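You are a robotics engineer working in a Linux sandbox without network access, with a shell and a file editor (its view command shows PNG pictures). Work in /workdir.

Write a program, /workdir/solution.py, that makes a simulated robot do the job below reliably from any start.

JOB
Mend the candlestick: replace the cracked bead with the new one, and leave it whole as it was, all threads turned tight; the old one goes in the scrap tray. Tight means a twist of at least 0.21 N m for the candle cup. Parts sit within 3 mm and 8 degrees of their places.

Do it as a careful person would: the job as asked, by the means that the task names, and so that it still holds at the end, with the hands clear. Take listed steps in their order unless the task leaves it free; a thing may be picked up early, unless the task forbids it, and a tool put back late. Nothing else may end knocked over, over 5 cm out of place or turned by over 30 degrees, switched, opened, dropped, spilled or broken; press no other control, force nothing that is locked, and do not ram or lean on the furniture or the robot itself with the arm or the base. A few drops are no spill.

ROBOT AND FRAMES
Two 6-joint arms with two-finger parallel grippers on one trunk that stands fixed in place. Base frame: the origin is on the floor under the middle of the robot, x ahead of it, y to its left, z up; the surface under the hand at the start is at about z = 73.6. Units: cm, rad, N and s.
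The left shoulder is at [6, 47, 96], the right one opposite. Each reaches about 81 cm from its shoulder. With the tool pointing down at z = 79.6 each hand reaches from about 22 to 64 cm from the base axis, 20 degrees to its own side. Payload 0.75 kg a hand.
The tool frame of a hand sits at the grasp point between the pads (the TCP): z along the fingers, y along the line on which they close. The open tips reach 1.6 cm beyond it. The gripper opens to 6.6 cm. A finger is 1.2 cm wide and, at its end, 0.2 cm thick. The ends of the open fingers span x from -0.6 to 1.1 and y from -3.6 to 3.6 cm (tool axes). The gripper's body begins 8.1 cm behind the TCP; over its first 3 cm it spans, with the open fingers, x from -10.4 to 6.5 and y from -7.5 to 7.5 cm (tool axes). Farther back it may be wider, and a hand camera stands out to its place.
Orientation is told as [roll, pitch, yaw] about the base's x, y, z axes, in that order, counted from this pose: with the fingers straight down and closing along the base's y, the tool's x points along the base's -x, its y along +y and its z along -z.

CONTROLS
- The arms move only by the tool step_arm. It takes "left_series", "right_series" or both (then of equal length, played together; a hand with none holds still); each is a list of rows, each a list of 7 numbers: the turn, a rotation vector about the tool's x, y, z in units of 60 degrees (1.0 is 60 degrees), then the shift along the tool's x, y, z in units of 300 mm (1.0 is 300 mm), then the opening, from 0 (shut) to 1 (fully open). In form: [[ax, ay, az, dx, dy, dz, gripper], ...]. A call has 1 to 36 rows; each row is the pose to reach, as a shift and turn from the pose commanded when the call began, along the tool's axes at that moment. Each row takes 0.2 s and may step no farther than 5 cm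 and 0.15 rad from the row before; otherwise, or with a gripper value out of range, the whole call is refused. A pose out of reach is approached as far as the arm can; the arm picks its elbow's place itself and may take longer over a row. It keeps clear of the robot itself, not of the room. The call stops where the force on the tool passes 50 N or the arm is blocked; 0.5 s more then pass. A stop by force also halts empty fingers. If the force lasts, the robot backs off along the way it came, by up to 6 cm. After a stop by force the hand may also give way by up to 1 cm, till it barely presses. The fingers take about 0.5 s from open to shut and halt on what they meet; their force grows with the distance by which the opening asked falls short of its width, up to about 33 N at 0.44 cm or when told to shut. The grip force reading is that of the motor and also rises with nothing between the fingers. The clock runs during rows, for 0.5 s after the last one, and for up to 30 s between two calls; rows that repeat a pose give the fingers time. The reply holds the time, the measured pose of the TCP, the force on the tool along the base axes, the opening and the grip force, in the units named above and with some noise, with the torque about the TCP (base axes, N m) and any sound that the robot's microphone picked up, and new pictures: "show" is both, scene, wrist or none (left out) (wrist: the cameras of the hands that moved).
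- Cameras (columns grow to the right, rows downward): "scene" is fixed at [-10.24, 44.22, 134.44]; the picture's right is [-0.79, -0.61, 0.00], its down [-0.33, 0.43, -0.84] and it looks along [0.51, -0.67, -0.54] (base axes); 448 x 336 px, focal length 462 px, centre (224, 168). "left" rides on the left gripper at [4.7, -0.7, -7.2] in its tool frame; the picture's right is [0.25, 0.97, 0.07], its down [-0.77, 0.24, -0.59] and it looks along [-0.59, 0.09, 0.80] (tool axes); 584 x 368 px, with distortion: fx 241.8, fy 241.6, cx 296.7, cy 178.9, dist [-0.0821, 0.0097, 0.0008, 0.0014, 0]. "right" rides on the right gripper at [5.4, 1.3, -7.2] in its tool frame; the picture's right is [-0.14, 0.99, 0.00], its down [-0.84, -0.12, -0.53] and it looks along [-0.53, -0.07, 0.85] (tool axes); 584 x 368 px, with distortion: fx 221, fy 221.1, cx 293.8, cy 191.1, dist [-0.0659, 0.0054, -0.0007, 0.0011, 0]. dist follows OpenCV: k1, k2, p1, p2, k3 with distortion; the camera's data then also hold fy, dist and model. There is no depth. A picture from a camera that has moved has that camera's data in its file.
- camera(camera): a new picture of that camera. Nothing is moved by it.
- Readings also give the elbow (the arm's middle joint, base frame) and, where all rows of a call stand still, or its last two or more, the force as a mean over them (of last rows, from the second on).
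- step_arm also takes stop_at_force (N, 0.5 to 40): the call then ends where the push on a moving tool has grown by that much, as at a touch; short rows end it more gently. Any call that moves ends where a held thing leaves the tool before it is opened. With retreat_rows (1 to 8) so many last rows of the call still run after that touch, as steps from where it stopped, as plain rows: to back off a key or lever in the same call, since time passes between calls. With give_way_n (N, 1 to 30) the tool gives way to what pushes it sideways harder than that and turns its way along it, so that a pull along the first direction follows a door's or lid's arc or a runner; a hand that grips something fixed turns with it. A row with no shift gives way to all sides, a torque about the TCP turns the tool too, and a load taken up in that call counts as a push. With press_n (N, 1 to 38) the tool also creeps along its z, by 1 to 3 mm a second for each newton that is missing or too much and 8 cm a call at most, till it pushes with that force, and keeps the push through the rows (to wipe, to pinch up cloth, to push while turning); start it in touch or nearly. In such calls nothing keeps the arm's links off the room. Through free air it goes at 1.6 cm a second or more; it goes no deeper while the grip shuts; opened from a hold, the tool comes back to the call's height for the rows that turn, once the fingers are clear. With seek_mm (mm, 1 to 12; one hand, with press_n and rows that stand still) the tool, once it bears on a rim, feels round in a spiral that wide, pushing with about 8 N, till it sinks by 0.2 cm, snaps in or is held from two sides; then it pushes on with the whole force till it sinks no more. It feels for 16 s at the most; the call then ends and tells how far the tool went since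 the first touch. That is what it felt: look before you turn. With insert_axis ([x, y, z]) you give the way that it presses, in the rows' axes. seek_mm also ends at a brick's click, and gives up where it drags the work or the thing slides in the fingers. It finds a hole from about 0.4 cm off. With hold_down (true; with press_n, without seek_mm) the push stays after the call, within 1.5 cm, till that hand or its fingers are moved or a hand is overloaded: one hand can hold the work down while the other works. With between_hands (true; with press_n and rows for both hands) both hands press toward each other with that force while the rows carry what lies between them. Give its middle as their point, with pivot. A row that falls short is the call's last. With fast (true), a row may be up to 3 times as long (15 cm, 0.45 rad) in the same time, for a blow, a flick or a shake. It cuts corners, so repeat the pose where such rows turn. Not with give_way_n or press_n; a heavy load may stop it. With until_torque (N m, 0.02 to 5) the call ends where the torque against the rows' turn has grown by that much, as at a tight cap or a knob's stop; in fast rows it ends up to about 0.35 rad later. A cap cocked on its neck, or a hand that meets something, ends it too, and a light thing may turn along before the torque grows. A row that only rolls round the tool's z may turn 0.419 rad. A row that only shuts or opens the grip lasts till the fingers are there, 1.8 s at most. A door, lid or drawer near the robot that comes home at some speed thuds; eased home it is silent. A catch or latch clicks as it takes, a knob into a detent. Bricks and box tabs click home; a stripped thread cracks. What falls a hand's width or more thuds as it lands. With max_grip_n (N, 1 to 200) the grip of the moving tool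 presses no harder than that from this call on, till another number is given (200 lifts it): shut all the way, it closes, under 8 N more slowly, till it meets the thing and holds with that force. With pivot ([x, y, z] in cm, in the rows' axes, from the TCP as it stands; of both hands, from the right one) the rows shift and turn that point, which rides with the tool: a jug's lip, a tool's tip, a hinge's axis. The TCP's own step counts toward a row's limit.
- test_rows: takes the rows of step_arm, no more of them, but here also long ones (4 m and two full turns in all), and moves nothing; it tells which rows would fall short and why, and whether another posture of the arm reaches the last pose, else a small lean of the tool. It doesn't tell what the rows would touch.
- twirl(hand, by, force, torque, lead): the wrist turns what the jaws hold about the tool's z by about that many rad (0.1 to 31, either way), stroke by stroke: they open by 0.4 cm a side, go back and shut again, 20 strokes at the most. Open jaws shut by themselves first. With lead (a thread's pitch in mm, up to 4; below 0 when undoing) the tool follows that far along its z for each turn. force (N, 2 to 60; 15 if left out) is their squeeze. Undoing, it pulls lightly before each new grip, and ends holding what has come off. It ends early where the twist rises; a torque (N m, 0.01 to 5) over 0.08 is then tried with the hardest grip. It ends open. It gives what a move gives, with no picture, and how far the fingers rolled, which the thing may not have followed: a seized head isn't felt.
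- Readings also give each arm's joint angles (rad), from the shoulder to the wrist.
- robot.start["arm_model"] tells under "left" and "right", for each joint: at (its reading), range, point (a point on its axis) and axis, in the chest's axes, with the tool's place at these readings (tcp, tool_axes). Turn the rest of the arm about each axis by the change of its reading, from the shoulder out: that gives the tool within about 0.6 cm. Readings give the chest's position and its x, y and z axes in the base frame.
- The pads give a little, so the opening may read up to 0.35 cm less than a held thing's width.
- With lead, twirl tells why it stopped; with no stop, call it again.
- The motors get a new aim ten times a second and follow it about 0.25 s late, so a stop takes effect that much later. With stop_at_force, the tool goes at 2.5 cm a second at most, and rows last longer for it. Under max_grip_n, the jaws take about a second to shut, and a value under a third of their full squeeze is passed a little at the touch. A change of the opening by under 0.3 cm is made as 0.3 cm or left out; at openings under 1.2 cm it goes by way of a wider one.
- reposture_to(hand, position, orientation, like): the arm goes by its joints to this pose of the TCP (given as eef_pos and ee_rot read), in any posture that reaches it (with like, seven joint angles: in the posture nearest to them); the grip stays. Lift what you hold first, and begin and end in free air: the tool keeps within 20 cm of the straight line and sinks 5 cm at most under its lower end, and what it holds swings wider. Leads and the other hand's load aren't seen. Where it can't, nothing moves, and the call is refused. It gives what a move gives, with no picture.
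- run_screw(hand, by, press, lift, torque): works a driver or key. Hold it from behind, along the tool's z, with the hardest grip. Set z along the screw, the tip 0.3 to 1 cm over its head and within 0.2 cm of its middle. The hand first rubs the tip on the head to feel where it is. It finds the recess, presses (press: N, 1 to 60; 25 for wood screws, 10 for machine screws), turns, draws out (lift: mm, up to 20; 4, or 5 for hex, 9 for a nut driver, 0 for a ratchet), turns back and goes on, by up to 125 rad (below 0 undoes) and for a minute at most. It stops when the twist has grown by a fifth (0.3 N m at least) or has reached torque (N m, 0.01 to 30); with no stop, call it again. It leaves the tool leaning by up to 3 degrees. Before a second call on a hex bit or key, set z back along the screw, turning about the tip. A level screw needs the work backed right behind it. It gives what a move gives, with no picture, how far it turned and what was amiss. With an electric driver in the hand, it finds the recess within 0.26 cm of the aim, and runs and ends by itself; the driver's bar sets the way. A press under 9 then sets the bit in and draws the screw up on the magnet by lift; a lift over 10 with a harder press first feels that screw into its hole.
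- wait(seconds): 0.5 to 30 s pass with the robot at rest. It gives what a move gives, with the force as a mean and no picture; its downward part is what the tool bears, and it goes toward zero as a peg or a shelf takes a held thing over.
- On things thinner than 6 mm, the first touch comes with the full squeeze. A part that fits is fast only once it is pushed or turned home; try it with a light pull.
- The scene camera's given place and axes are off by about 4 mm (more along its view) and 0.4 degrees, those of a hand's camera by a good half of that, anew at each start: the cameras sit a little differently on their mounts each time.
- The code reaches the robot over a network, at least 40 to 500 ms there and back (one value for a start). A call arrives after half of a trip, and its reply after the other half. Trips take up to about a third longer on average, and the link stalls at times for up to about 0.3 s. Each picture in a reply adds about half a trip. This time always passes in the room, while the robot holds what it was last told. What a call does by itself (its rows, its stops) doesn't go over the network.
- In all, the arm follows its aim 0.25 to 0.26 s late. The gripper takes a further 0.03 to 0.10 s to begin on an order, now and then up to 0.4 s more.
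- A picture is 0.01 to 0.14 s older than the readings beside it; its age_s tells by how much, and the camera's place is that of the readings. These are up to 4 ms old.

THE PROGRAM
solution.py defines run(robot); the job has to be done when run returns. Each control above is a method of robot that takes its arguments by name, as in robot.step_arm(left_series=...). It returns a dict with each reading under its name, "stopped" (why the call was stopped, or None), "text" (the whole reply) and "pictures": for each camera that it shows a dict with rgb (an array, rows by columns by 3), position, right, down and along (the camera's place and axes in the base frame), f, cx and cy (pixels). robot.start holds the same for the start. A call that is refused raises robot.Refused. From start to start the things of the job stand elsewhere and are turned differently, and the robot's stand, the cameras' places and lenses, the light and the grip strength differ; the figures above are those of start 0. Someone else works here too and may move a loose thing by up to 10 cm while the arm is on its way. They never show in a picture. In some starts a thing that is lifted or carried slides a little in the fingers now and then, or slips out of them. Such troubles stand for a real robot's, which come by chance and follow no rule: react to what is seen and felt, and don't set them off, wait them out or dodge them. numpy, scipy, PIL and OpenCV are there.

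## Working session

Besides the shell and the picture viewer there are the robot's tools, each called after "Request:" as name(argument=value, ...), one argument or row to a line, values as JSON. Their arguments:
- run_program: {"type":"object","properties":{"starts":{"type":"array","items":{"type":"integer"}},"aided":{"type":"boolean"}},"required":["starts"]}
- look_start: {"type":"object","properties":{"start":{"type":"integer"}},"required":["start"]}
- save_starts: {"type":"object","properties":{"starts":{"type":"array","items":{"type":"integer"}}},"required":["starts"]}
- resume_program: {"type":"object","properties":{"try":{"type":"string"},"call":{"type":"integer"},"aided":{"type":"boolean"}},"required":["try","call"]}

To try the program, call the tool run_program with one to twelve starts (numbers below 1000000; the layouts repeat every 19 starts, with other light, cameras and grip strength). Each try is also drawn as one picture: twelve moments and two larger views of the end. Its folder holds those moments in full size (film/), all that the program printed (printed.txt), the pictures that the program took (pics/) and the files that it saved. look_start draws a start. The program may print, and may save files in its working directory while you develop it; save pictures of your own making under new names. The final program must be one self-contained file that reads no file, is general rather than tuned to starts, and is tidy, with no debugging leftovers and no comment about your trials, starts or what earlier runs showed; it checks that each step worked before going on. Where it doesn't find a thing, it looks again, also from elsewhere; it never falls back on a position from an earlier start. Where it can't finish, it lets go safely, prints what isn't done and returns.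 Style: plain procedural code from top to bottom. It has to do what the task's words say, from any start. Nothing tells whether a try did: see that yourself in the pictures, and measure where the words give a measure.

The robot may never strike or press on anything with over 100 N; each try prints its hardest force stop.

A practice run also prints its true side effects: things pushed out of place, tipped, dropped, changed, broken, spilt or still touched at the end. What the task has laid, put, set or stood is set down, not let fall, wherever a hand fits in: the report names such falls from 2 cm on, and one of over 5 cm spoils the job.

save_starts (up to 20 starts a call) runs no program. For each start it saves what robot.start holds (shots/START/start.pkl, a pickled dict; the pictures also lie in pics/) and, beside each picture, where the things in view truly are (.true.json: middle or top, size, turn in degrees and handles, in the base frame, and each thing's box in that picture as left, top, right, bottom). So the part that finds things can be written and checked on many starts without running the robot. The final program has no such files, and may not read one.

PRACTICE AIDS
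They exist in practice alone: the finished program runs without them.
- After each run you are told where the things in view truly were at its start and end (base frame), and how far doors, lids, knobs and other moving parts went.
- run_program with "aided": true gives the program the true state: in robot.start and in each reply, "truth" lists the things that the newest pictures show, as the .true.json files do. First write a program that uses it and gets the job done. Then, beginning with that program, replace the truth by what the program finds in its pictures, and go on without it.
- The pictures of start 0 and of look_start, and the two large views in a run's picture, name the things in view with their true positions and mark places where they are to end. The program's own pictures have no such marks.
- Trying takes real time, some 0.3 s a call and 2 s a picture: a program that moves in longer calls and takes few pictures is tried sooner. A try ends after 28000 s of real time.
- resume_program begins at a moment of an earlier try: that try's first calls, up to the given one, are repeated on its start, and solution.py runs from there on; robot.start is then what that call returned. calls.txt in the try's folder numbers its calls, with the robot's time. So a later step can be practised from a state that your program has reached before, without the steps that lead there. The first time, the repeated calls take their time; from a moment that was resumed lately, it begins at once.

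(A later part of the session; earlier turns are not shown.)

```bash
cd /workdir && cat build.sh && ./build.sh && cmp solution.py old/final2.py && echo SAME && wc -l solution.py && python3 -m py_compile solution.py && grep -nE "open\(|pickle|truth|imwrite|np\.save|\.save\(|time\.sleep" solution.py
```

```text
#!/bin/bash
cd /workdir; cat src/[a-y]_*.py "$@" > solution.py; python3 -m py_compile solution.py
SAME
1348 solution.py
```

```bash
cd /workdir && grep -nE "#|print\(" solution.py | head -120; grep -niE "start [0-9]|trial|earlier run|debug|todo" solution.py; grep -nE "^(import|from|class) " solution.py
```

```text
27:# Solids of revolution: colour and (radius, height) profile in cm, at scale 1.
42:# The candlestick's solids with their heights, with none to all three of the upper parts on the rod.
57:# ---------------------------------------------------------------- geometry
146:# ---------------------------------------------------------------- pictures
263:# ---------------------------------------------------------------- outlines
302:        if name == "lip":  # it doesn't stand out against the cup's own wall
304:        if name == "cup":  # at a grazing angle the wall only mirrors what lies around
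389:# ---------------------------------------------------------------- motion
550:# ---------------------------------------------------------------- survey
699:# ---------------------------------------------------------------- finding things
878:# ---------------------------------------------------------------- choosing grips
931:    if over_rod(centres[0]):  # with more lean the camera loses sight of the foot
991:# ---------------------------------------------------------------- handling
1044:        if push(hand) > 4:  # fingertips that bear on the felt would drag the board along
1142:# ---------------------------------------------------------------- the cup's thread
1207:# ---------------------------------------------------------------- the steps of the job
1323:            print(f"Trying to {title}: {trouble}.")
1348:    print(f"Not done: {', '.join(left_over)}." if left_over else "The candlestick is mended.")
2:import cv2
3:import numpy as np
4:from scipy.optimize import least_squares
5:from scipy.spatial.transform import Rotation
```

Request:
run_program(
  starts=[2024,2025,2026,2027,2028,2029,2030,2031,2032,2033],
)

```text
start 2024: the program ran to its end; ended at 998 s after 468 calls; force stops 0; side effects: none; picture: runs/039_start2024/film.png
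truly, at the start (base frame, cm): candlestick foot middle [37.2, -12.5, 81.7], turned -118.0 degrees; brass spacer middle [37.2, -12.5, 78.3], turned -118.0 degrees; large blue bead middle [37.2, -12.5, 80.2], turned -118.0 degrees; new bead middle [33.2, 5.0, 76.5], turned -84.0 degrees; large blue bead middle [37.2, -12.5, 86.1], turned -118.0 degrees; candle cup middle [37.2, -12.5, 89.4], turned -118.0 degrees; cracked bead middle [37.2, -12.5, 83.1], turned -118.0 degrees; scrap tray top [25.1, 10.8, 75.3], turned 177.0 degrees; scrap tray middle [25.1, 10.8, 76.3], turned 177.0 degrees; label middle [34.0, 20.8, 79.1], turned -85.0 degrees; repair board middle [34.4, -11.4, 74.5], turned -83.0 degrees; label feeder middle [40.1, 21.4, 79.0], turned -85.0 degrees; candlestick leaflet middle [64.5, -14.9, 87.3], turned -71.0 degrees; mailer right front ear middle [27.8, 32.0, 74.2], turned to -0.0 degrees (shut 90.0, open 0.0); mailer right inner wall middle [37.9, 31.5, 74.2], turned to -0.0 degrees (shut 90.0, open 0.0); mailer right wall top middle [36.1, 33.8, 74.2], turned to -0.0 degrees (shut 90.0, open 0.0)
truly, at the end (base frame, cm): candlestick foot middle [37.0, -12.3, 81.7], turned -121.0 degrees; brass spacer middle [37.0, -12.3, 78.3], turned -121.0 degrees; large blue bead middle [37.0, -12.3, 80.2], turned -121.0 degrees; new bead middle [36.9, -12.3, 83.1], turned -163.0 degrees; large blue bead middle [36.9, -12.3, 86.1], turned -122.0 degrees; candle cup middle [37.0, -12.3, 89.4], turned -13.0 degrees; label middle [34.0, 20.8, 79.1], turned -85.0 degrees; label feeder middle [40.1, 21.4, 79.0], turned -85.0 degrees; repair board middle [34.4, -11.4, 74.5], turned -83.0 degrees; candlestick leaflet middle [64.5, -14.9, 87.3], turned -71.0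 degrees; scrap tray middle [25.1, 10.8, 76.3], turned 177.0 degrees
truly, parts that move: mailer right front ear turns from 90 (shut) to 0 (open) degrees: -0 at the start, -0 to -0 on the way, -0 at the end; mailer right inner wall turns from 90 (shut) to 0 (open) degrees: -0 at the start, -0 to -0 on the way, -0 at the end; mailer right wall top turns from 90 (shut) to 0 (open) degrees: -0 at the start, -0 to -0 on the way, -0 at the end; mailer right outer wall turns from 90 (shut) to 0 (open) degrees: -0 at the start, -0 to -0 on the way, -0 at the end; mailer back wall turns from 90 (shut) to 0 (open) degrees: -0 at the start, -0 to -0 on the way, -0 at the end; mailer front wall turns from 90 (shut) to 0 (open) degrees: 0 at the start, 0 to 0 on the way, 0 at the end; mailer right back ear turns from 90 (shut) to 0 (open) degrees: 0 at the start, 0 to 0 on the way, 0 at the end; mailer right lid wing turns from 90 (shut) to 0 (open) degrees: 0 at the start, 0 to 0 on the way, 0 at the end
The candlestick is mended.

start 2025: the program ran to its end; ended at 994 s after 456 calls; force stops 0; side effects: none; picture: runs/039_start2025/film.png
truly, at the start (base frame, cm): candlestick foot middle [41.0, -11.0, 81.2], turned -72.0 degrees; brass spacer middle [41.0, -11.0, 77.9], turned -72.0 degrees; large blue bead middle [41.0, -11.0, 79.7], turned -72.0 degrees; new bead middle [38.0, -0.3, 76.0], turned -86.0 degrees; large blue bead middle [41.0, -11.0, 85.5], turned -72.0 degrees; candle cup middle [41.0, -11.0, 88.8], turned -72.0 degrees; cracked bead middle [41.0, -11.0, 82.6], turned -72.0 degrees; scrap tray top [39.7, -23.6, 74.9], turned -161.0 degrees; label middle [40.1, 18.4, 78.7], turned -88.0 degrees; repair board middle [39.6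, -13.3, 74.1], turned -82.0 degrees; label feeder middle [46.3, 18.6, 78.6], turned -88.0 degrees; scrap tray middle [39.7, -23.6, 75.7], turned -161.0 degrees; mailer right lid wing middle [40.1, 30.5, 73.8], turned to 0.0 degrees (shut 90.0, open 0.0); candlestick leaflet middle [72.9, -6.9, 86.9], turned -74.0 degrees; mailer right back ear middle [32.8, 33.9, 73.8], turned to 0.0 degrees (shut 90.0, open 0.0); mailer right inner wall middle [22.9, 32.2, 73.8], turned to -0.0 degrees (shut 90.0, open 0.0)
truly, at the end (base frame, cm): candlestick foot middle [41.3, -10.7, 81.2], turned -74.0 degrees; brass spacer middle [41.3, -10.7, 77.9], turned -74.0 degrees; large blue bead middle [41.2, -10.7, 79.7], turned -74.0 degrees; new bead middle [41.2, -10.7, 82.6], turned -38.0 degrees; large blue bead middle [41.2, -10.7, 85.5], turned -75.0 degrees; candle cup middle [41.3, -10.7, 88.8], turned -55.0 degrees; cracked bead middle [39.9, -23.3, 76.4], turned 158.0 degrees; scrap tray top [39.8, -23.6, 74.9], turned -161.0 degrees; mailer lid middle [45.0, 38.9, 73.8], turned to -0.0 degrees (shut 90.0, open 0.0); mailer right lid wing middle [40.1, 30.5, 73.8], turned to 0.0 degrees (shut 90.0, open 0.0); mailer tuck flap middle [51.3, 35.2, 73.8], turned to -0.0 degrees (shut 90.0, open 0.0); scrap tray middle [39.8, -23.6, 75.7], turned -161.0 degrees; label middle [40.1, 18.4, 78.7], turned -88.0 degrees; label feeder middle [46.3, 18.6, 78.6], turned -88.0 degrees; mailer leaflet middle [74.1, 48.0, 86.9], turned -88.0 degrees; repair board middle [39.7, -13.3, 74.1], turned -82.0 degrees
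truly, parts that move: mailer right lid wing turns from 90 (shut) to 0 (open) degrees: 0 at the start, 0 to 0 on the way, 0 at the end; mailer right back ear turns from 90 (shut) to 0 (open) degrees: 0 at the start, 0 to 0 on the way, 0 at the end; mailer right inner wall turns from 90 (shut) to 0 (open) degrees: -0 at the start, -0 to -0 on the way, -0 at the end; mailer right wall top turns from 90 (shut) to 0 (open) degrees: -0 at the start, -0 to -0 on the way, -0 at the end; mailer tuck flap turns from 90 (shut) to 0 (open) degrees: -0 at the start, -0 to -0 on the way, -0 at the end; mailer lid turns from 90 (shut) to 0 (open) degrees: -0 at the start, -0 to -0 on the way, -0 at the end; mailer left outer wall turns from 90 (shut) to 0 (open) degrees: -0 at the start, -0 to -0 on the way, -0 at the end; mailer back wall turns from 90 (shut) to 0 (open) degrees: -0 at the start, -0 to -0 on the way, -0 at the end
The candlestick is mended.

start 2026: the program ran to its end; ended at 1041 s after 526 calls; force stops 0; side effects: none; picture: runs/039_start2026/film.png
truly, at the start (base frame, cm): candlestick foot middle [37.9, -8.4, 80.9], turned -120.0 degrees; brass spacer middle [37.9, -8.4, 77.7], turned -120.0 degrees; large blue bead middle [37.9, -8.4, 79.5], turned -120.0 degrees; new bead middle [36.2, 2.8, 75.9], turned -100.0 degrees; large blue bead middle [37.9, -8.4, 85.1], turned -120.0 degrees; candle cup middle [37.9, -8.4, 88.3], turned -120.0 degrees; cracked bead middle [37.9, -8.4, 82.3], turned -120.0 degrees; scrap tray top [37.6, -21.8, 74.8], turned -93.0 degrees; scrap tray middle [37.6, -21.8, 75.7], turned -93.0 degrees; label middle [35.3, 22.4, 78.6], turned -90.0 degrees; label feeder middle [41.5, 22.4, 78.4],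 turned -90.0 degrees; repair board middle [35.6, -11.0, 74.0], turned -86.0 degrees; candlestick leaflet middle [62.5, 0.6, 86.8], turned -92.0 degrees; mailer right lid wing middle [36.0, 39.5, 73.6], turned to 0.0 degrees (shut 90.0, open 0.0)
truly, at the end (base frame, cm): candlestick foot middle [38.6, -7.1, 80.9], turned -152.0 degrees; brass spacer middle [38.6, -7.1, 77.7], turned -152.0 degrees; large blue bead middle [38.6, -7.1, 79.5], turned -152.0 degrees; new bead middle [38.6, -7.1, 82.3], turned -79.0 degrees; large blue bead middle [38.6, -7.1, 85.1], turned -150.0 degrees; candle cup middle [38.6, -7.1, 88.3], turned 108.0 degrees; cracked bead middle [37.4, -21.7, 76.3], turned -164.0 degrees; scrap tray top [37.6, -21.5, 74.8], turned -93.0 degrees; mailer right lid wing middle [36.0, 39.5, 73.6], turned to 0.0 degrees (shut 90.0, open 0.0); mailer lid middle [39.9, 48.4, 73.6], turned to -0.0 degrees (shut 90.0, open 0.0); mailer right back ear middle [28.4, 42.1, 73.6], turned to 0.0 degrees (shut 90.0, open 0.0); mailer tuck flap middle [46.6, 45.4, 73.6], turned to -0.0 degrees (shut 90.0, open 0.0); mailer back wall middle [32.9, 51.6, 73.6], turned to -0.0 degrees (shut 90.0, open 0.0); label middle [35.3, 22.4, 78.6], turned -90.0 degrees; mailer left lid wing middle [44.0, 57.2, 73.6], turned to 0.0 degrees (shut 90.0, open 0.0); label feeder middle [41.5, 22.4, 78.4], turned -90.0 degrees
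truly, parts that move: mailer right lid wing turns from 90 (shut) to 0 (open) degrees: 0 at the start, 0 to 0 on the way, 0 at the end; mailer right inner wall turns from 90 (shut) to 0 (open) degrees: -0 at the start, -0 to -0 on the way, -0 at the end; mailer right back ear turns from 90 (shut) to 0 (open) degrees: 0 at the start, 0 to 0 on the way, 0 at the end; mailer lid turns from 90 (shut) to 0 (open) degrees: -0 at the start, -0 to -0 on the way, -0 at the end; mailer tuck flap turns from 90 (shut) to 0 (open) degrees: -0 at the start, -0 to -0 on the way, -0 at the end; mailer back wall turns from 90 (shut) to 0 (open) degrees: -0 at the start, -0 to -0 on the way, -0 at the end; mailer left lid wing turns from 90 (shut) to 0 (open) degrees: 0 at the start, 0 to 0 on the way, 0 at the end; mailer right outer wall turns from 90 (shut) to 0 (open) degrees: -0 at the start, -0 to -0 on the way, -0 at the end
The candlestick is mended.

start 2027: the program ran to its end; ended at 1049 s after 497 calls; force stops 0; side effects: none; picture: runs/039_start2027/film.png
truly, at the start (base frame, cm): candlestick foot middle [40.1, -7.8, 80.6], turned -41.0 degrees; brass spacer middle [40.1, -7.8, 77.2], turned -41.0 degrees; large blue bead middle [40.1, -7.8, 79.1], turned -41.0 degrees; new bead middle [35.0, 1.5, 75.4], turned -74.0 degrees; large blue bead middle [40.1, -7.8, 84.9], turned -41.0 degrees; candle cup middle [40.1, -7.8, 88.2], turned -41.0 degrees; cracked bead middle [40.1, -7.8, 82.0], turned -41.0 degrees; scrap tray top [43.6, -28.7, 74.3], turned 106.0 degrees; scrap tray middle [43.6, -28.7, 75.2], turned 106.0 degrees; repair board middle [36.3, -13.9, 73.5], turned -83.0 degrees; label middle [35.2, 23.6, 78.1], turned -86.0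 degrees; label feeder middle [41.4, 24.1, 78.0], turned -86.0 degrees; mailer right inner wall middle [18.9, 31.7, 73.2], turned to -0.0 degrees (shut 90.0, open 0.0); candlestick leaflet middle [71.7, -12.0, 86.4], turned -102.0 degrees
truly, at the end (base frame, cm): candlestick foot middle [40.4, -7.4, 80.6], turned -43.0 degrees; brass spacer middle [40.5, -7.4, 77.2], turned -43.0 degrees; large blue bead middle [40.5, -7.4, 79.1], turned -43.0 degrees; new bead middle [40.5, -7.4, 82.0], turned 124.0 degrees; large blue bead middle [40.5, -7.5, 84.9], turned -43.0 degrees; candle cup middle [40.4, -7.4, 88.2], turned -76.0 degrees; cracked bead middle [43.9, -28.6, 75.8], turned -64.0 degrees; scrap tray top [43.7, -28.5, 74.3], turned 106.0 degrees; scrap tray middle [43.7, -28.5, 75.2], turned 106.0 degrees; repair board middle [36.4, -13.8, 73.5], turned -83.0 degrees
truly, parts that move: mailer right inner wall turns from 90 (shut) to 0 (open) degrees: -0 at the start, -0 to -0 on the way, -0 at the end; mailer right lid wing turns from 90 (shut) to 0 (open) degrees: 0 at the start, 0 to 0 on the way, 0 at the end; mailer right wall top turns from 90 (shut) to 0 (open) degrees: -0 at the start, -0 to -0 on the way, -0 at the end; mailer right back ear turns from 90 (shut) to 0 (open) degrees: 0 at the start, 0 to 0 on the way, 0 at the end; mailer lid turns from 90 (shut) to 0 (open) degrees: -0 at the start, -0 to -0 on the way, -0 at the end; mailer tuck flap turns from 90 (shut) to 0 (open) degrees: -0 at the start, -0 to -0 on the way, -0 at the end; mailer back wall turns from 90 (shut) to 0 (open) degrees: -0 at the start, -0 to -0 on the way, -0 at the end; mailer left lid wing turns from 90 (shut) to 0 (open) degrees: 0 at the start, 0 to 0 on the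 way, 0 at the end
The candlestick is mended.

start 2028: the program ran to its end; ended at 1118 s after 507 calls; force stops 0; side effects: none; picture: runs/039_start2028/film.png
truly, at the start (base frame, cm): candlestick foot middle [37.9, -6.0, 81.4], turned -76.0 degrees; brass spacer middle [37.9, -6.0, 78.1], turned -76.0 degrees; large blue bead middle [37.9, -6.0, 79.9], turned -76.0 degrees; new bead middle [31.9, 5.4, 76.2], turned -78.0 degrees; large blue bead middle [37.9, -6.0, 85.8], turned -76.0 degrees; candle cup middle [37.9, -6.0, 89.1], turned -76.0 degrees; cracked bead middle [37.9, -6.0, 82.8], turned -76.0 degrees; scrap tray top [35.3, -19.1, 75.1], turned -160.0 degrees; label middle [35.5, 22.6, 78.9], turned -92.0 degrees; scrap tray middle [35.3, -19.1, 76.0], turned -160.0 degrees; label feeder middle [41.7, 22.4, 78.8], turned -92.0 degrees; repair board middle [31.2, -10.3, 74.3], turned -93.0 degrees; candlestick leaflet middle [60.6, -3.3, 87.1], turned -86.0 degrees; mailer right lid wing middle [37.0, 32.9, 74.0], turned to 0.0 degrees (shut 90.0, open 0.0); mailer tuck flap middle [49.2, 32.4, 74.0], turned to -0.0 degrees (shut 90.0, open 0.0); mailer right back ear middle [31.8, 39.0, 74.0], turned to 0.0 degrees (shut 90.0, open 0.0)
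truly, at the end (base frame, cm): candlestick foot middle [38.3, -5.5, 81.4], turned -78.0 degrees; brass spacer middle [38.3, -5.6, 78.1], turned -78.0 degrees; large blue bead middle [38.2, -5.6, 79.9], turned -78.0 degrees; new bead middle [38.3, -5.5, 82.8], turned -62.0 degrees; large blue bead middle [38.2, -5.5, 85.8], turned -77.0 degrees; candle cup middle [38.3, -5.5, 89.1], turned -150.0 degrees; cracked bead middle [35.6, -19.1, 76.6], turned 6.0 degrees; scrap tray top [35.3, -19.0, 75.1], turned -159.0 degrees; mailer back wall middle [40.6, 44.8, 74.0], turned to -0.0 degrees (shut 90.0, open 0.0); mailer right back ear middle [31.8, 39.0, 74.0], turned to 0.0 degrees (shut 90.0, open 0.0); mailer lid middle [45.0, 38.5, 74.0], turned to -0.0 degrees (shut 90.0, open 0.0); mailer right lid wing middle [37.0, 32.9, 74.0], turned to 0.0 degrees (shut 90.0, open 0.0); label middle [35.5, 22.6, 78.9], turned -92.0 degrees; mailer tuck flap middle [49.2, 32.4, 74.0], turned to -0.0 degrees (shut 90.0, open 0.0); label feeder middle [41.7, 22.4, 78.8], turned -92.0 degrees; scrap tray middle [35.3, -19.0, 76.0], turned -159.0 degrees
truly, parts that move: mailer right lid wing turns from 90 (shut) to 0 (open) degrees: 0 at the start, 0 to 0 on the way, 0 at the end; mailer tuck flap turns from 90 (shut) to 0 (open) degrees: -0 at the start, -0 to -0 on the way, -0 at the end; mailer right back ear turns from 90 (shut) to 0 (open) degrees: 0 at the start, 0 to 0 on the way, 0 at the end; mailer right inner wall turns from 90 (shut) to 0 (open) degrees: -0 at the start, -0 to -0 on the way, -0 at the end; mailer lid turns from 90 (shut) to 0 (open) degrees: -0 at the start, -0 to -0 on the way, -0 at the end; mailer back wall turns from 90 (shut) to 0 (open) degrees: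 -0 at the start, -0 to -0 on the way, -0 at the end; mailer right outer wall turns from 90 (shut) to 0 (open) degrees: -0 at the start, -0 to -0 on the way, -0 at the end; mailer right wall top turns from 90 (shut) to 0 (open) degrees: -0 at the start, -0 to -0 on the way, -0 at the end
The candlestick is mended.

start 2029: the program ran to its end; ended at 1047 s after 517 calls; force stops 0; side effects: none; picture: runs/039_start2029/film.png
truly, at the start (base frame, cm): candlestick foot middle [38.8, -4.7, 80.7], turned -86.0 degrees; brass spacer middle [38.8, -4.7, 77.3], turned -86.0 degrees; large blue bead middle [38.8, -4.7, 79.2], turned -86.0 degrees; new bead middle [40.3, 6.6, 75.4], turned -78.0 degrees; large blue bead middle [38.8, -4.7, 85.1], turned -86.0 degrees; candle cup middle [38.8, -4.7, 88.5], turned -86.0 degrees; cracked bead middle [38.8, -4.7, 82.2], turned -86.0 degrees; scrap tray top [45.7, -17.1, 74.2], turned -101.0 degrees; label middle [39.1, 19.6, 78.0], turned -91.0 degrees; label feeder middle [45.3, 19.5, 77.9], turned -91.0 degrees; repair board middle [41.9, -11.6, 73.4], turned -89.0 degrees; scrap tray middle [45.7, -17.1, 75.2], turned -101.0 degrees; mailer right inner wall middle [43.8, 34.4, 73.1], turned to -0.0 degrees (shut 90.0, open 0.0); mailer right front ear middle [34.1, 37.0, 73.1], turned to -0.0 degrees (shut 90.0, open 0.0); mailer right wall top middle [42.6, 37.0, 73.1], turned to -0.0 degrees (shut 90.0, open 0.0); mailer right outer wall middle [41.3, 39.6, 73.1], turned to -0.0 degrees (shut 90.0, open 0.0)
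truly, at the end (base frame, cm): candlestick foot middle [38.9, -4.7, 80.7], turned -86.0 degrees; brass spacer middle [38.9, -4.7, 77.3], turned -87.0 degrees; large blue bead middle [38.9, -4.7, 79.2], turned -87.0 degrees; new bead middle [38.9, -4.7, 82.1], turned -157.0 degrees; large blue bead middle [38.9, -4.7, 85.1], turned -87.0 degrees; candle cup middle [38.9, -4.7, 88.5], turned -100.0 degrees; cracked bead middle [45.9, -17.1, 75.8], turned -135.0 degrees; scrap tray top [45.8, -17.0, 74.2], turned -101.0 degrees; mailer right outer wall middle [41.3, 39.6, 73.1], turned to -0.0 degrees (shut 90.0, open 0.0); mailer right front ear middle [34.1, 37.0, 73.1], turned to -0.0 degrees (shut 90.0, open 0.0); mailer right wall top middle [42.6, 37.0, 73.1], turned to -0.0 degrees (shut 90.0, open 0.0); mailer middle [36.3, 49.8, 73.1], turned -64.0 degrees; mailer front wall middle [29.4, 46.4, 73.1], turned to 0.0 degrees (shut 90.0, open 0.0); mailer right inner wall middle [43.8, 34.4, 73.1], turned to -0.0 degrees (shut 90.0, open 0.0); mailer right back ear middle [47.8, 43.6, 73.1], turned to 0.0 degrees (shut 90.0, open 0.0); mailer back wall middle [43.4, 53.2, 73.1], turned to -0.0 degrees (shut 90.0, open 0.0)
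truly, parts that move: mailer right inner wall turns from 90 (shut) to 0 (open) degrees: -0 at the start, -0 to -0 on the way, -0 at the end; mailer right front ear turns from 90 (shut) to 0 (open) degrees: -0 at the start, -0 to -0 on the way, -0 at the end; mailer right wall top turns from 90 (shut) to 0 (open) degrees: -0 at the start, -0 to -0 on the way, -0 at the end; mailer right outer wall turns from 90 (shut) to 0 (open) degrees: -0 at the start, -0 to -0 on the way, -0 at the end; mailer right back ear turns from 90 (shut) to 0 (open) degrees: 0 at the start, 0 to 0 on the way, 0 at the end; mailer back wall turns from 90 (shut) to 0 (open) degrees: -0 at the start, -0 to -0 on the way, -0 at the end; mailer front wall turns from 90 (shut) to 0 (open) degrees: 0 at the start, 0 to 0 on the way, 0 at the end
The candlestick is mended.

start 2030: the program ran to its end; ended at 1046 s after 482 calls; force stops 0; side effects: none; picture: runs/039_start2030/film.png
truly, at the start (base frame, cm): candlestick foot middle [35.8, 1.9, 80.7], turned -117.0 degrees; brass spacer middle [35.8, 1.9, 77.5], turned -117.0 degrees; large blue bead middle [35.8, 1.9, 79.3], turned -117.0 degrees; new bead middle [35.9, 10.7, 75.8], turned -94.0 degrees; large blue bead middle [35.8, 2.0, 84.8], turned -117.0 degrees; candle cup middle [35.8, 1.9, 88.0], turned -117.0 degrees; cracked bead middle [35.8, 1.9, 82.1], turned -117.0 degrees; scrap tray top [36.3, -14.1, 74.7], turned -175.0 degrees; scrap tray middle [36.3, -14.1, 75.5], turned -175.0 degrees; repair board middle [34.6, -4.9, 73.9], turned -85.0 degrees; label middle [35.3, 25.2, 78.6], turned -85.0 degrees; label feeder middle [41.5, 25.7, 78.5], turned -85.0 degrees; candlestick leaflet middle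 [68.9, -6.9, 86.8], turned -102.0 degrees; mailer right front ear middle [28.0, 38.9, 73.7], turned to -0.0 degrees (shut 90.0, open 0.0)
truly, at the end (base frame, cm): candlestick foot middle [35.9, 2.0, 80.7], turned -120.0 degrees; brass spacer middle [35.9, 2.0, 77.5], turned -120.0 degrees; large blue bead middle [35.9, 2.0, 79.3], turned -120.0 degrees; new bead middle [35.9, 2.0, 82.1], turned 133.0 degrees; large blue bead middle [35.9, 2.0, 84.8], turned -29.0 degrees; candle cup middle [35.9, 2.0, 88.0], turned -89.0 degrees; cracked bead middle [36.4, -14.4, 76.2], turned -97.0 degrees; scrap tray top [36.3, -14.2, 74.7], turned -175.0 degrees; mailer right inner wall middle [38.0, 39.9, 73.7], turned to -0.0 degrees (shut 90.0, open 0.0); mailer right outer wall middle [33.8, 43.9, 73.7], turned to -0.0 degrees (shut 90.0, open 0.0); label middle [35.3, 25.2, 78.6], turned -85.0 degrees; mailer right back ear middle [38.5, 49.9, 73.7], turned to 0.0 degrees (shut 90.0, open 0.0); mailer right front ear middle [28.0, 38.9, 73.7], turned to -0.0 degrees (shut 90.0, open 0.0); label feeder middle [41.5, 25.7, 78.5], turned -85.0 degrees; mailer middle [25.7, 51.7, 73.7], turned -44.0 degrees; mailer right lid wing middle [43.5, 56.2, 73.7], turned to 0.0 degrees (shut 90.0, open 0.0)
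truly, parts that move: mailer right front ear turns from 90 (shut) to 0 (open) degrees: -0 at the start, -0 to -0 on the way, -0 at the end; mailer right wall top turns from 90 (shut) to 0 (open) degrees: -0 at the start, -0 to -0 on the way, -0 at the end; mailer right inner wall turns from 90 (shut) to 0 (open) degrees: -0 at the start, -0 to -0 on the way, -0 at the end; mailer right outer wall turns from 90 (shut) to 0 (open) degrees: -0 at the start, -0 to -0 on the way, -0 at the end; mailer right back ear turns from 90 (shut) to 0 (open) degrees: 0 at the start, 0 to 0 on the way, 0 at the end; mailer right lid wing turns from 90 (shut) to 0 (open) degrees: 0 at the start, 0 to 0 on the way, 0 at the end; mailer front wall turns from 90 (shut) to 0 (open) degrees: 0 at the start, 0 to 0 on the way, 0 at the end
The candlestick is mended.

start 2031: the program ran to its end; ended at 1316 s after 615 calls; force stops 0; side effects: none; picture: runs/039_start2031/film.png
truly, at the start (base frame, cm): candlestick foot middle [44.5, -7.2, 81.7], turned -118.0 degrees; large blue bead middle [44.5, -7.2, 80.3], turned -118.0 degrees; new bead middle [42.3, 5.6, 76.8], turned -87.0 degrees; large blue bead middle [44.5, -7.2, 85.9], turned -118.0 degrees; candle cup middle [44.5, -7.2, 89.0], turned -118.0 degrees; cracked bead middle [44.5, -7.2, 83.1], turned -118.0 degrees; scrap tray top [51.5, -22.4, 75.7], turned 15.0 degrees; repair board middle [43.0, -9.4, 74.9], turned -76.0 degrees; label middle [40.5, 27.7, 79.6], turned -86.0 degrees; label feeder middle [46.7, 28.1, 79.4], turned -86.0 degrees; scrap tray middle [51.5, -22.4, 76.7], turned 15.0 degrees
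truly, at the end (base frame, cm): candlestick foot middle [45.2, -6.2, 81.7], turned -137.0 degrees; brass spacer middle [45.1, -6.2, 78.6], turned -137.0 degrees; large blue bead middle [45.1, -6.2, 80.3], turned -137.0 degrees; new bead middle [45.2, -6.2, 83.1], turned 35.0 degrees; large blue bead middle [45.2, -6.2, 85.9], turned 103.0 degrees; candle cup middle [45.2, -6.2, 89.0], turned -174.0 degrees; cracked bead middle [51.6, -22.3, 77.2], turned 139.0 degrees; label middle [40.5, 27.7, 79.6], turned -86.0 degrees; label feeder middle [46.7, 28.1, 79.4], turned -86.0 degrees; scrap tray middle [51.6, -21.9, 76.7], turned 14.0 degrees; mailer leaflet middle [73.5, 58.5, 87.8], turned -86.0 degrees
truly, parts that move: mailer right lid wing turns from 90 (shut) to 0 (open) degrees: 0 at the start, 0 to 0 on the way, 0 at the end; mailer right back ear turns from 90 (shut) to 0 (open) degrees: 0 at the start, 0 to 0 on the way, 0 at the end; mailer right inner wall turns from 90 (shut) to 0 (open) degrees: -0 at the start, -0 to -0 on the way, -0 at the end; mailer right wall top turns from 90 (shut) to 0 (open) degrees: -0 at the start, -0 to -0 on the way, -0 at the end; mailer tuck flap turns from 90 (shut) to 0 (open) degrees: -0 at the start, -0 to -0 on the way, -0 at the end; mailer lid turns from 90 (shut) to 0 (open) degrees: -0 at the start, -0 to -0 on the way, -0 at the end; mailer right outer wall turns from 90 (shut) to 0 (open) degrees: -0 at the start, -0 to -0 on the way, -0 at the end; mailer back wall turns from 90 (shut) to 0 (open) degrees: -0 at the start, -0 to -0 on the way, -0 at the end
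Trying to thread the new bead: the new bead isn't where it lay.
Trying to screw the cup on tight: the cup isn't where it lay.
Trying to screw the cup on tight: the cup isn't where it lay.
The candlestick is mended.

start 2032: the program ran to its end; ended at 1090 s after 464 calls; force stops 0; side effects: none; picture: runs/039_start2032/film.png
truly, at the start (base frame, cm): candlestick foot middle [37.4, -9.7, 80.4], turned -101.0 degrees; brass spacer middle [37.4, -9.7, 77.2], turned -101.0 degrees; large blue bead middle [37.4, -9.7, 79.0], turned -101.0 degrees; new bead middle [37.9, 0.6, 75.4], turned -106.0 degrees; large blue bead middle [37.4, -9.7, 84.7], turned -101.0 degrees; candle cup middle [37.4, -9.7, 87.8], turned -101.0 degrees; cracked bead middle [37.4, -9.7, 81.8], turned -101.0 degrees; scrap tray top [40.8, -29.5, 74.4], turned -8.0 degrees; label middle [39.6, 20.2, 78.1], turned -90.0 degrees; repair board middle [37.7, -15.7, 73.5], turned -88.0 degrees; label feeder middle [45.8, 20.1, 78.0], turned -90.0 degrees; candlestick leaflet middle [66.3, -0.7, 86.4], turned -84.0 degrees; scrap tray middle [40.8, -29.5, 75.3], turned -8.0 degrees; mailer right inner wall middle [35.2, 28.4, 73.2], turned to -0.0 degrees (shut 90.0, open 0.0); mailer right wall top middle [35.3, 31.3, 73.2], turned to -0.0 degrees (shut 90.0, open 0.0); mailer right outer wall middle [35.4, 34.2, 73.2], turned to -0.0 degrees (shut 90.0, open 0.0)
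truly, at the end (base frame, cm): candlestick foot middle [37.6, -9.9, 80.4], turned -118.0 degrees; brass spacer middle [37.6, -9.9, 77.2], turned -118.0 degrees; large blue bead middle [37.6, -9.9, 79.0], turned -118.0 degrees; new bead middle [37.6, -9.8, 81.8], turned -70.0 degrees; large blue bead middle [37.6, -9.9, 84.6], turned -116.0 degrees; candle cup middle [37.6, -9.9, 87.8], turned 11.0 degrees; cracked bead middle [41.1, -29.5, 75.9], turned -63.0 degrees; scrap tray top [40.9, -29.5, 74.4], turned -8.0 degrees; mailer middle [35.8, 45.5, 73.2], turned -92.0 degrees; mailer back wall middle [43.6, 45.2, 73.2], turned to -0.0 degrees (shut 90.0, open 0.0); mailer right outer wall middle [35.4, 34.2, 73.2], turned to -0.0 degrees (shut 90.0, open 0.0); scrap tray middle [40.9, -29.5, 75.3], turned -8.0 degrees; mailer right back ear middle [43.1, 34.7, 73.2], turned to 0.0 degrees (shut 90.0, open 0.0); mailer front wall middle [28.0, 45.8, 73.2], turned to 0.0 degrees (shut 90.0, open 0.0); mailer right front ear middle [27.8, 35.2, 73.2], turned to -0.0 degrees (shut 90.0, open 0.0); mailer lid middle [51.3, 45.0, 73.2], turned to -0.0 degrees (shut 90.0, open 0.0)
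truly, parts that move: mailer right inner wall turns from 90 (shut) to 0 (open) degrees: -0 at the start, -0 to -0 on the way, -0 at the end; mailer right wall top turns from 90 (shut) to 0 (open) degrees: -0 at the start, -0 to -0 on the way, -0 at the end; mailer right outer wall turns from 90 (shut) to 0 (open) degrees: -0 at the start, -0 to -0 on the way, -0 at the end; mailer right front ear turns from 90 (shut) to 0 (open) degrees: -0 at the start, -0 to -0 on the way, -0 at the end; mailer right back ear turns from 90 (shut) to 0 (open) degrees: 0 at the start, 0 to 0 on the way, 0 at the end; mailer back wall turns from 90 (shut) to 0 (open) degrees: -0 at the start, -0 to -0 on the way, -0 at the end; mailer front wall turns from 90 (shut) to 0 (open) degrees: 0 at the start, 0 to 0 on the way, 0 at the end; mailer lid turns from 90 (shut) to 0 (open) degrees: -0 at the start, -0 to -0 on the way, -0 at the end
The candlestick is mended.

start 2033: the program ran to its end; ended at 1041 s after 508 calls; force stops 0; side effects: none; picture: runs/039_start2033/film.png
truly, at the start (base frame, cm): candlestick foot middle [38.2, -2.8, 81.2], turned -94.0 degrees; brass spacer middle [38.2, -2.8, 77.9], turned -94.0 degrees; large blue bead middle [38.2, -2.8, 79.7], turned -94.0 degrees; new bead middle [33.7, 9.5, 76.0], turned -90.0 degrees; large blue bead middle [38.2, -2.8, 85.6], turned -94.0 degrees; candle cup middle [38.2, -2.8, 88.9], turned -94.0 degrees; cracked bead middle [38.2, -2.8, 82.6], turned -94.0 degrees; scrap tray top [33.2, -20.6, 74.9], turned 98.0 degrees; scrap tray middle [33.2, -20.6, 75.8], turned 98.0 degrees; repair board middle [33.0, -4.7, 74.0], turned -93.0 degrees; label middle [32.6, 27.7, 78.7], turned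 -85.0 degrees; label feeder middle [38.7, 28.2, 78.6], turned -85.0 degrees
truly, at the end (base frame, cm): candlestick foot middle [37.7, -2.9, 81.2], turned -90.0 degrees; brass spacer middle [37.7, -2.9, 77.9], turned -90.0 degrees; large blue bead middle [37.7, -2.8, 79.7], turned -90.0 degrees; new bead middle [37.7, -2.9, 82.6], turned -74.0 degrees; large blue bead middle [37.7, -2.8, 85.6], turned -89.0 degrees; candle cup middle [37.7, -2.9, 88.9], turned -10.0 degrees; cracked bead middle [33.4, -20.6, 76.4], turned -98.0 degrees; scrap tray top [33.3, -20.6, 74.9], turned 98.0 degrees; label middle [32.6, 27.7, 78.7], turned -85.0 degrees; label feeder middle [38.7, 28.2, 78.6], turned -85.0 degrees; scrap tray middle [33.3, -20.6, 75.8], turned 98.0 degrees
truly, parts that move: mailer right lid wing turns from 90 (shut) to 0 (open) degrees: 0 at the start, 0 to 0 on the way, 0 at the end; mailer tuck flap turns from 90 (shut) to 0 (open) degrees: -0 at the start, -0 to -0 on the way, -0 at the end; mailer right back ear turns from 90 (shut) to 0 (open) degrees: 0 at the start, 0 to 0 on the way, 0 at the end; mailer lid turns from 90 (shut) to 0 (open) degrees: -0 at the start, -0 to -0 on the way, -0 at the end; mailer left lid wing turns from 90 (shut) to 0 (open) degrees: 0 at the start, 0 to 0 on the way, 0 at the end; mailer right outer wall turns from 90 (shut) to 0 (open) degrees: -0 at the start, -0 to -0 on the way, -0 at the end; mailer back wall turns from 90 (shut) to 0 (open) degrees: -0 at the start, -0 to -0 on the way, -0 at the end; mailer left back ear turns from 90 (shut) to 0 (open) degrees: 0 at the start, 0 to 0 on the way, 0 at the end
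The candlestick is mended.
```

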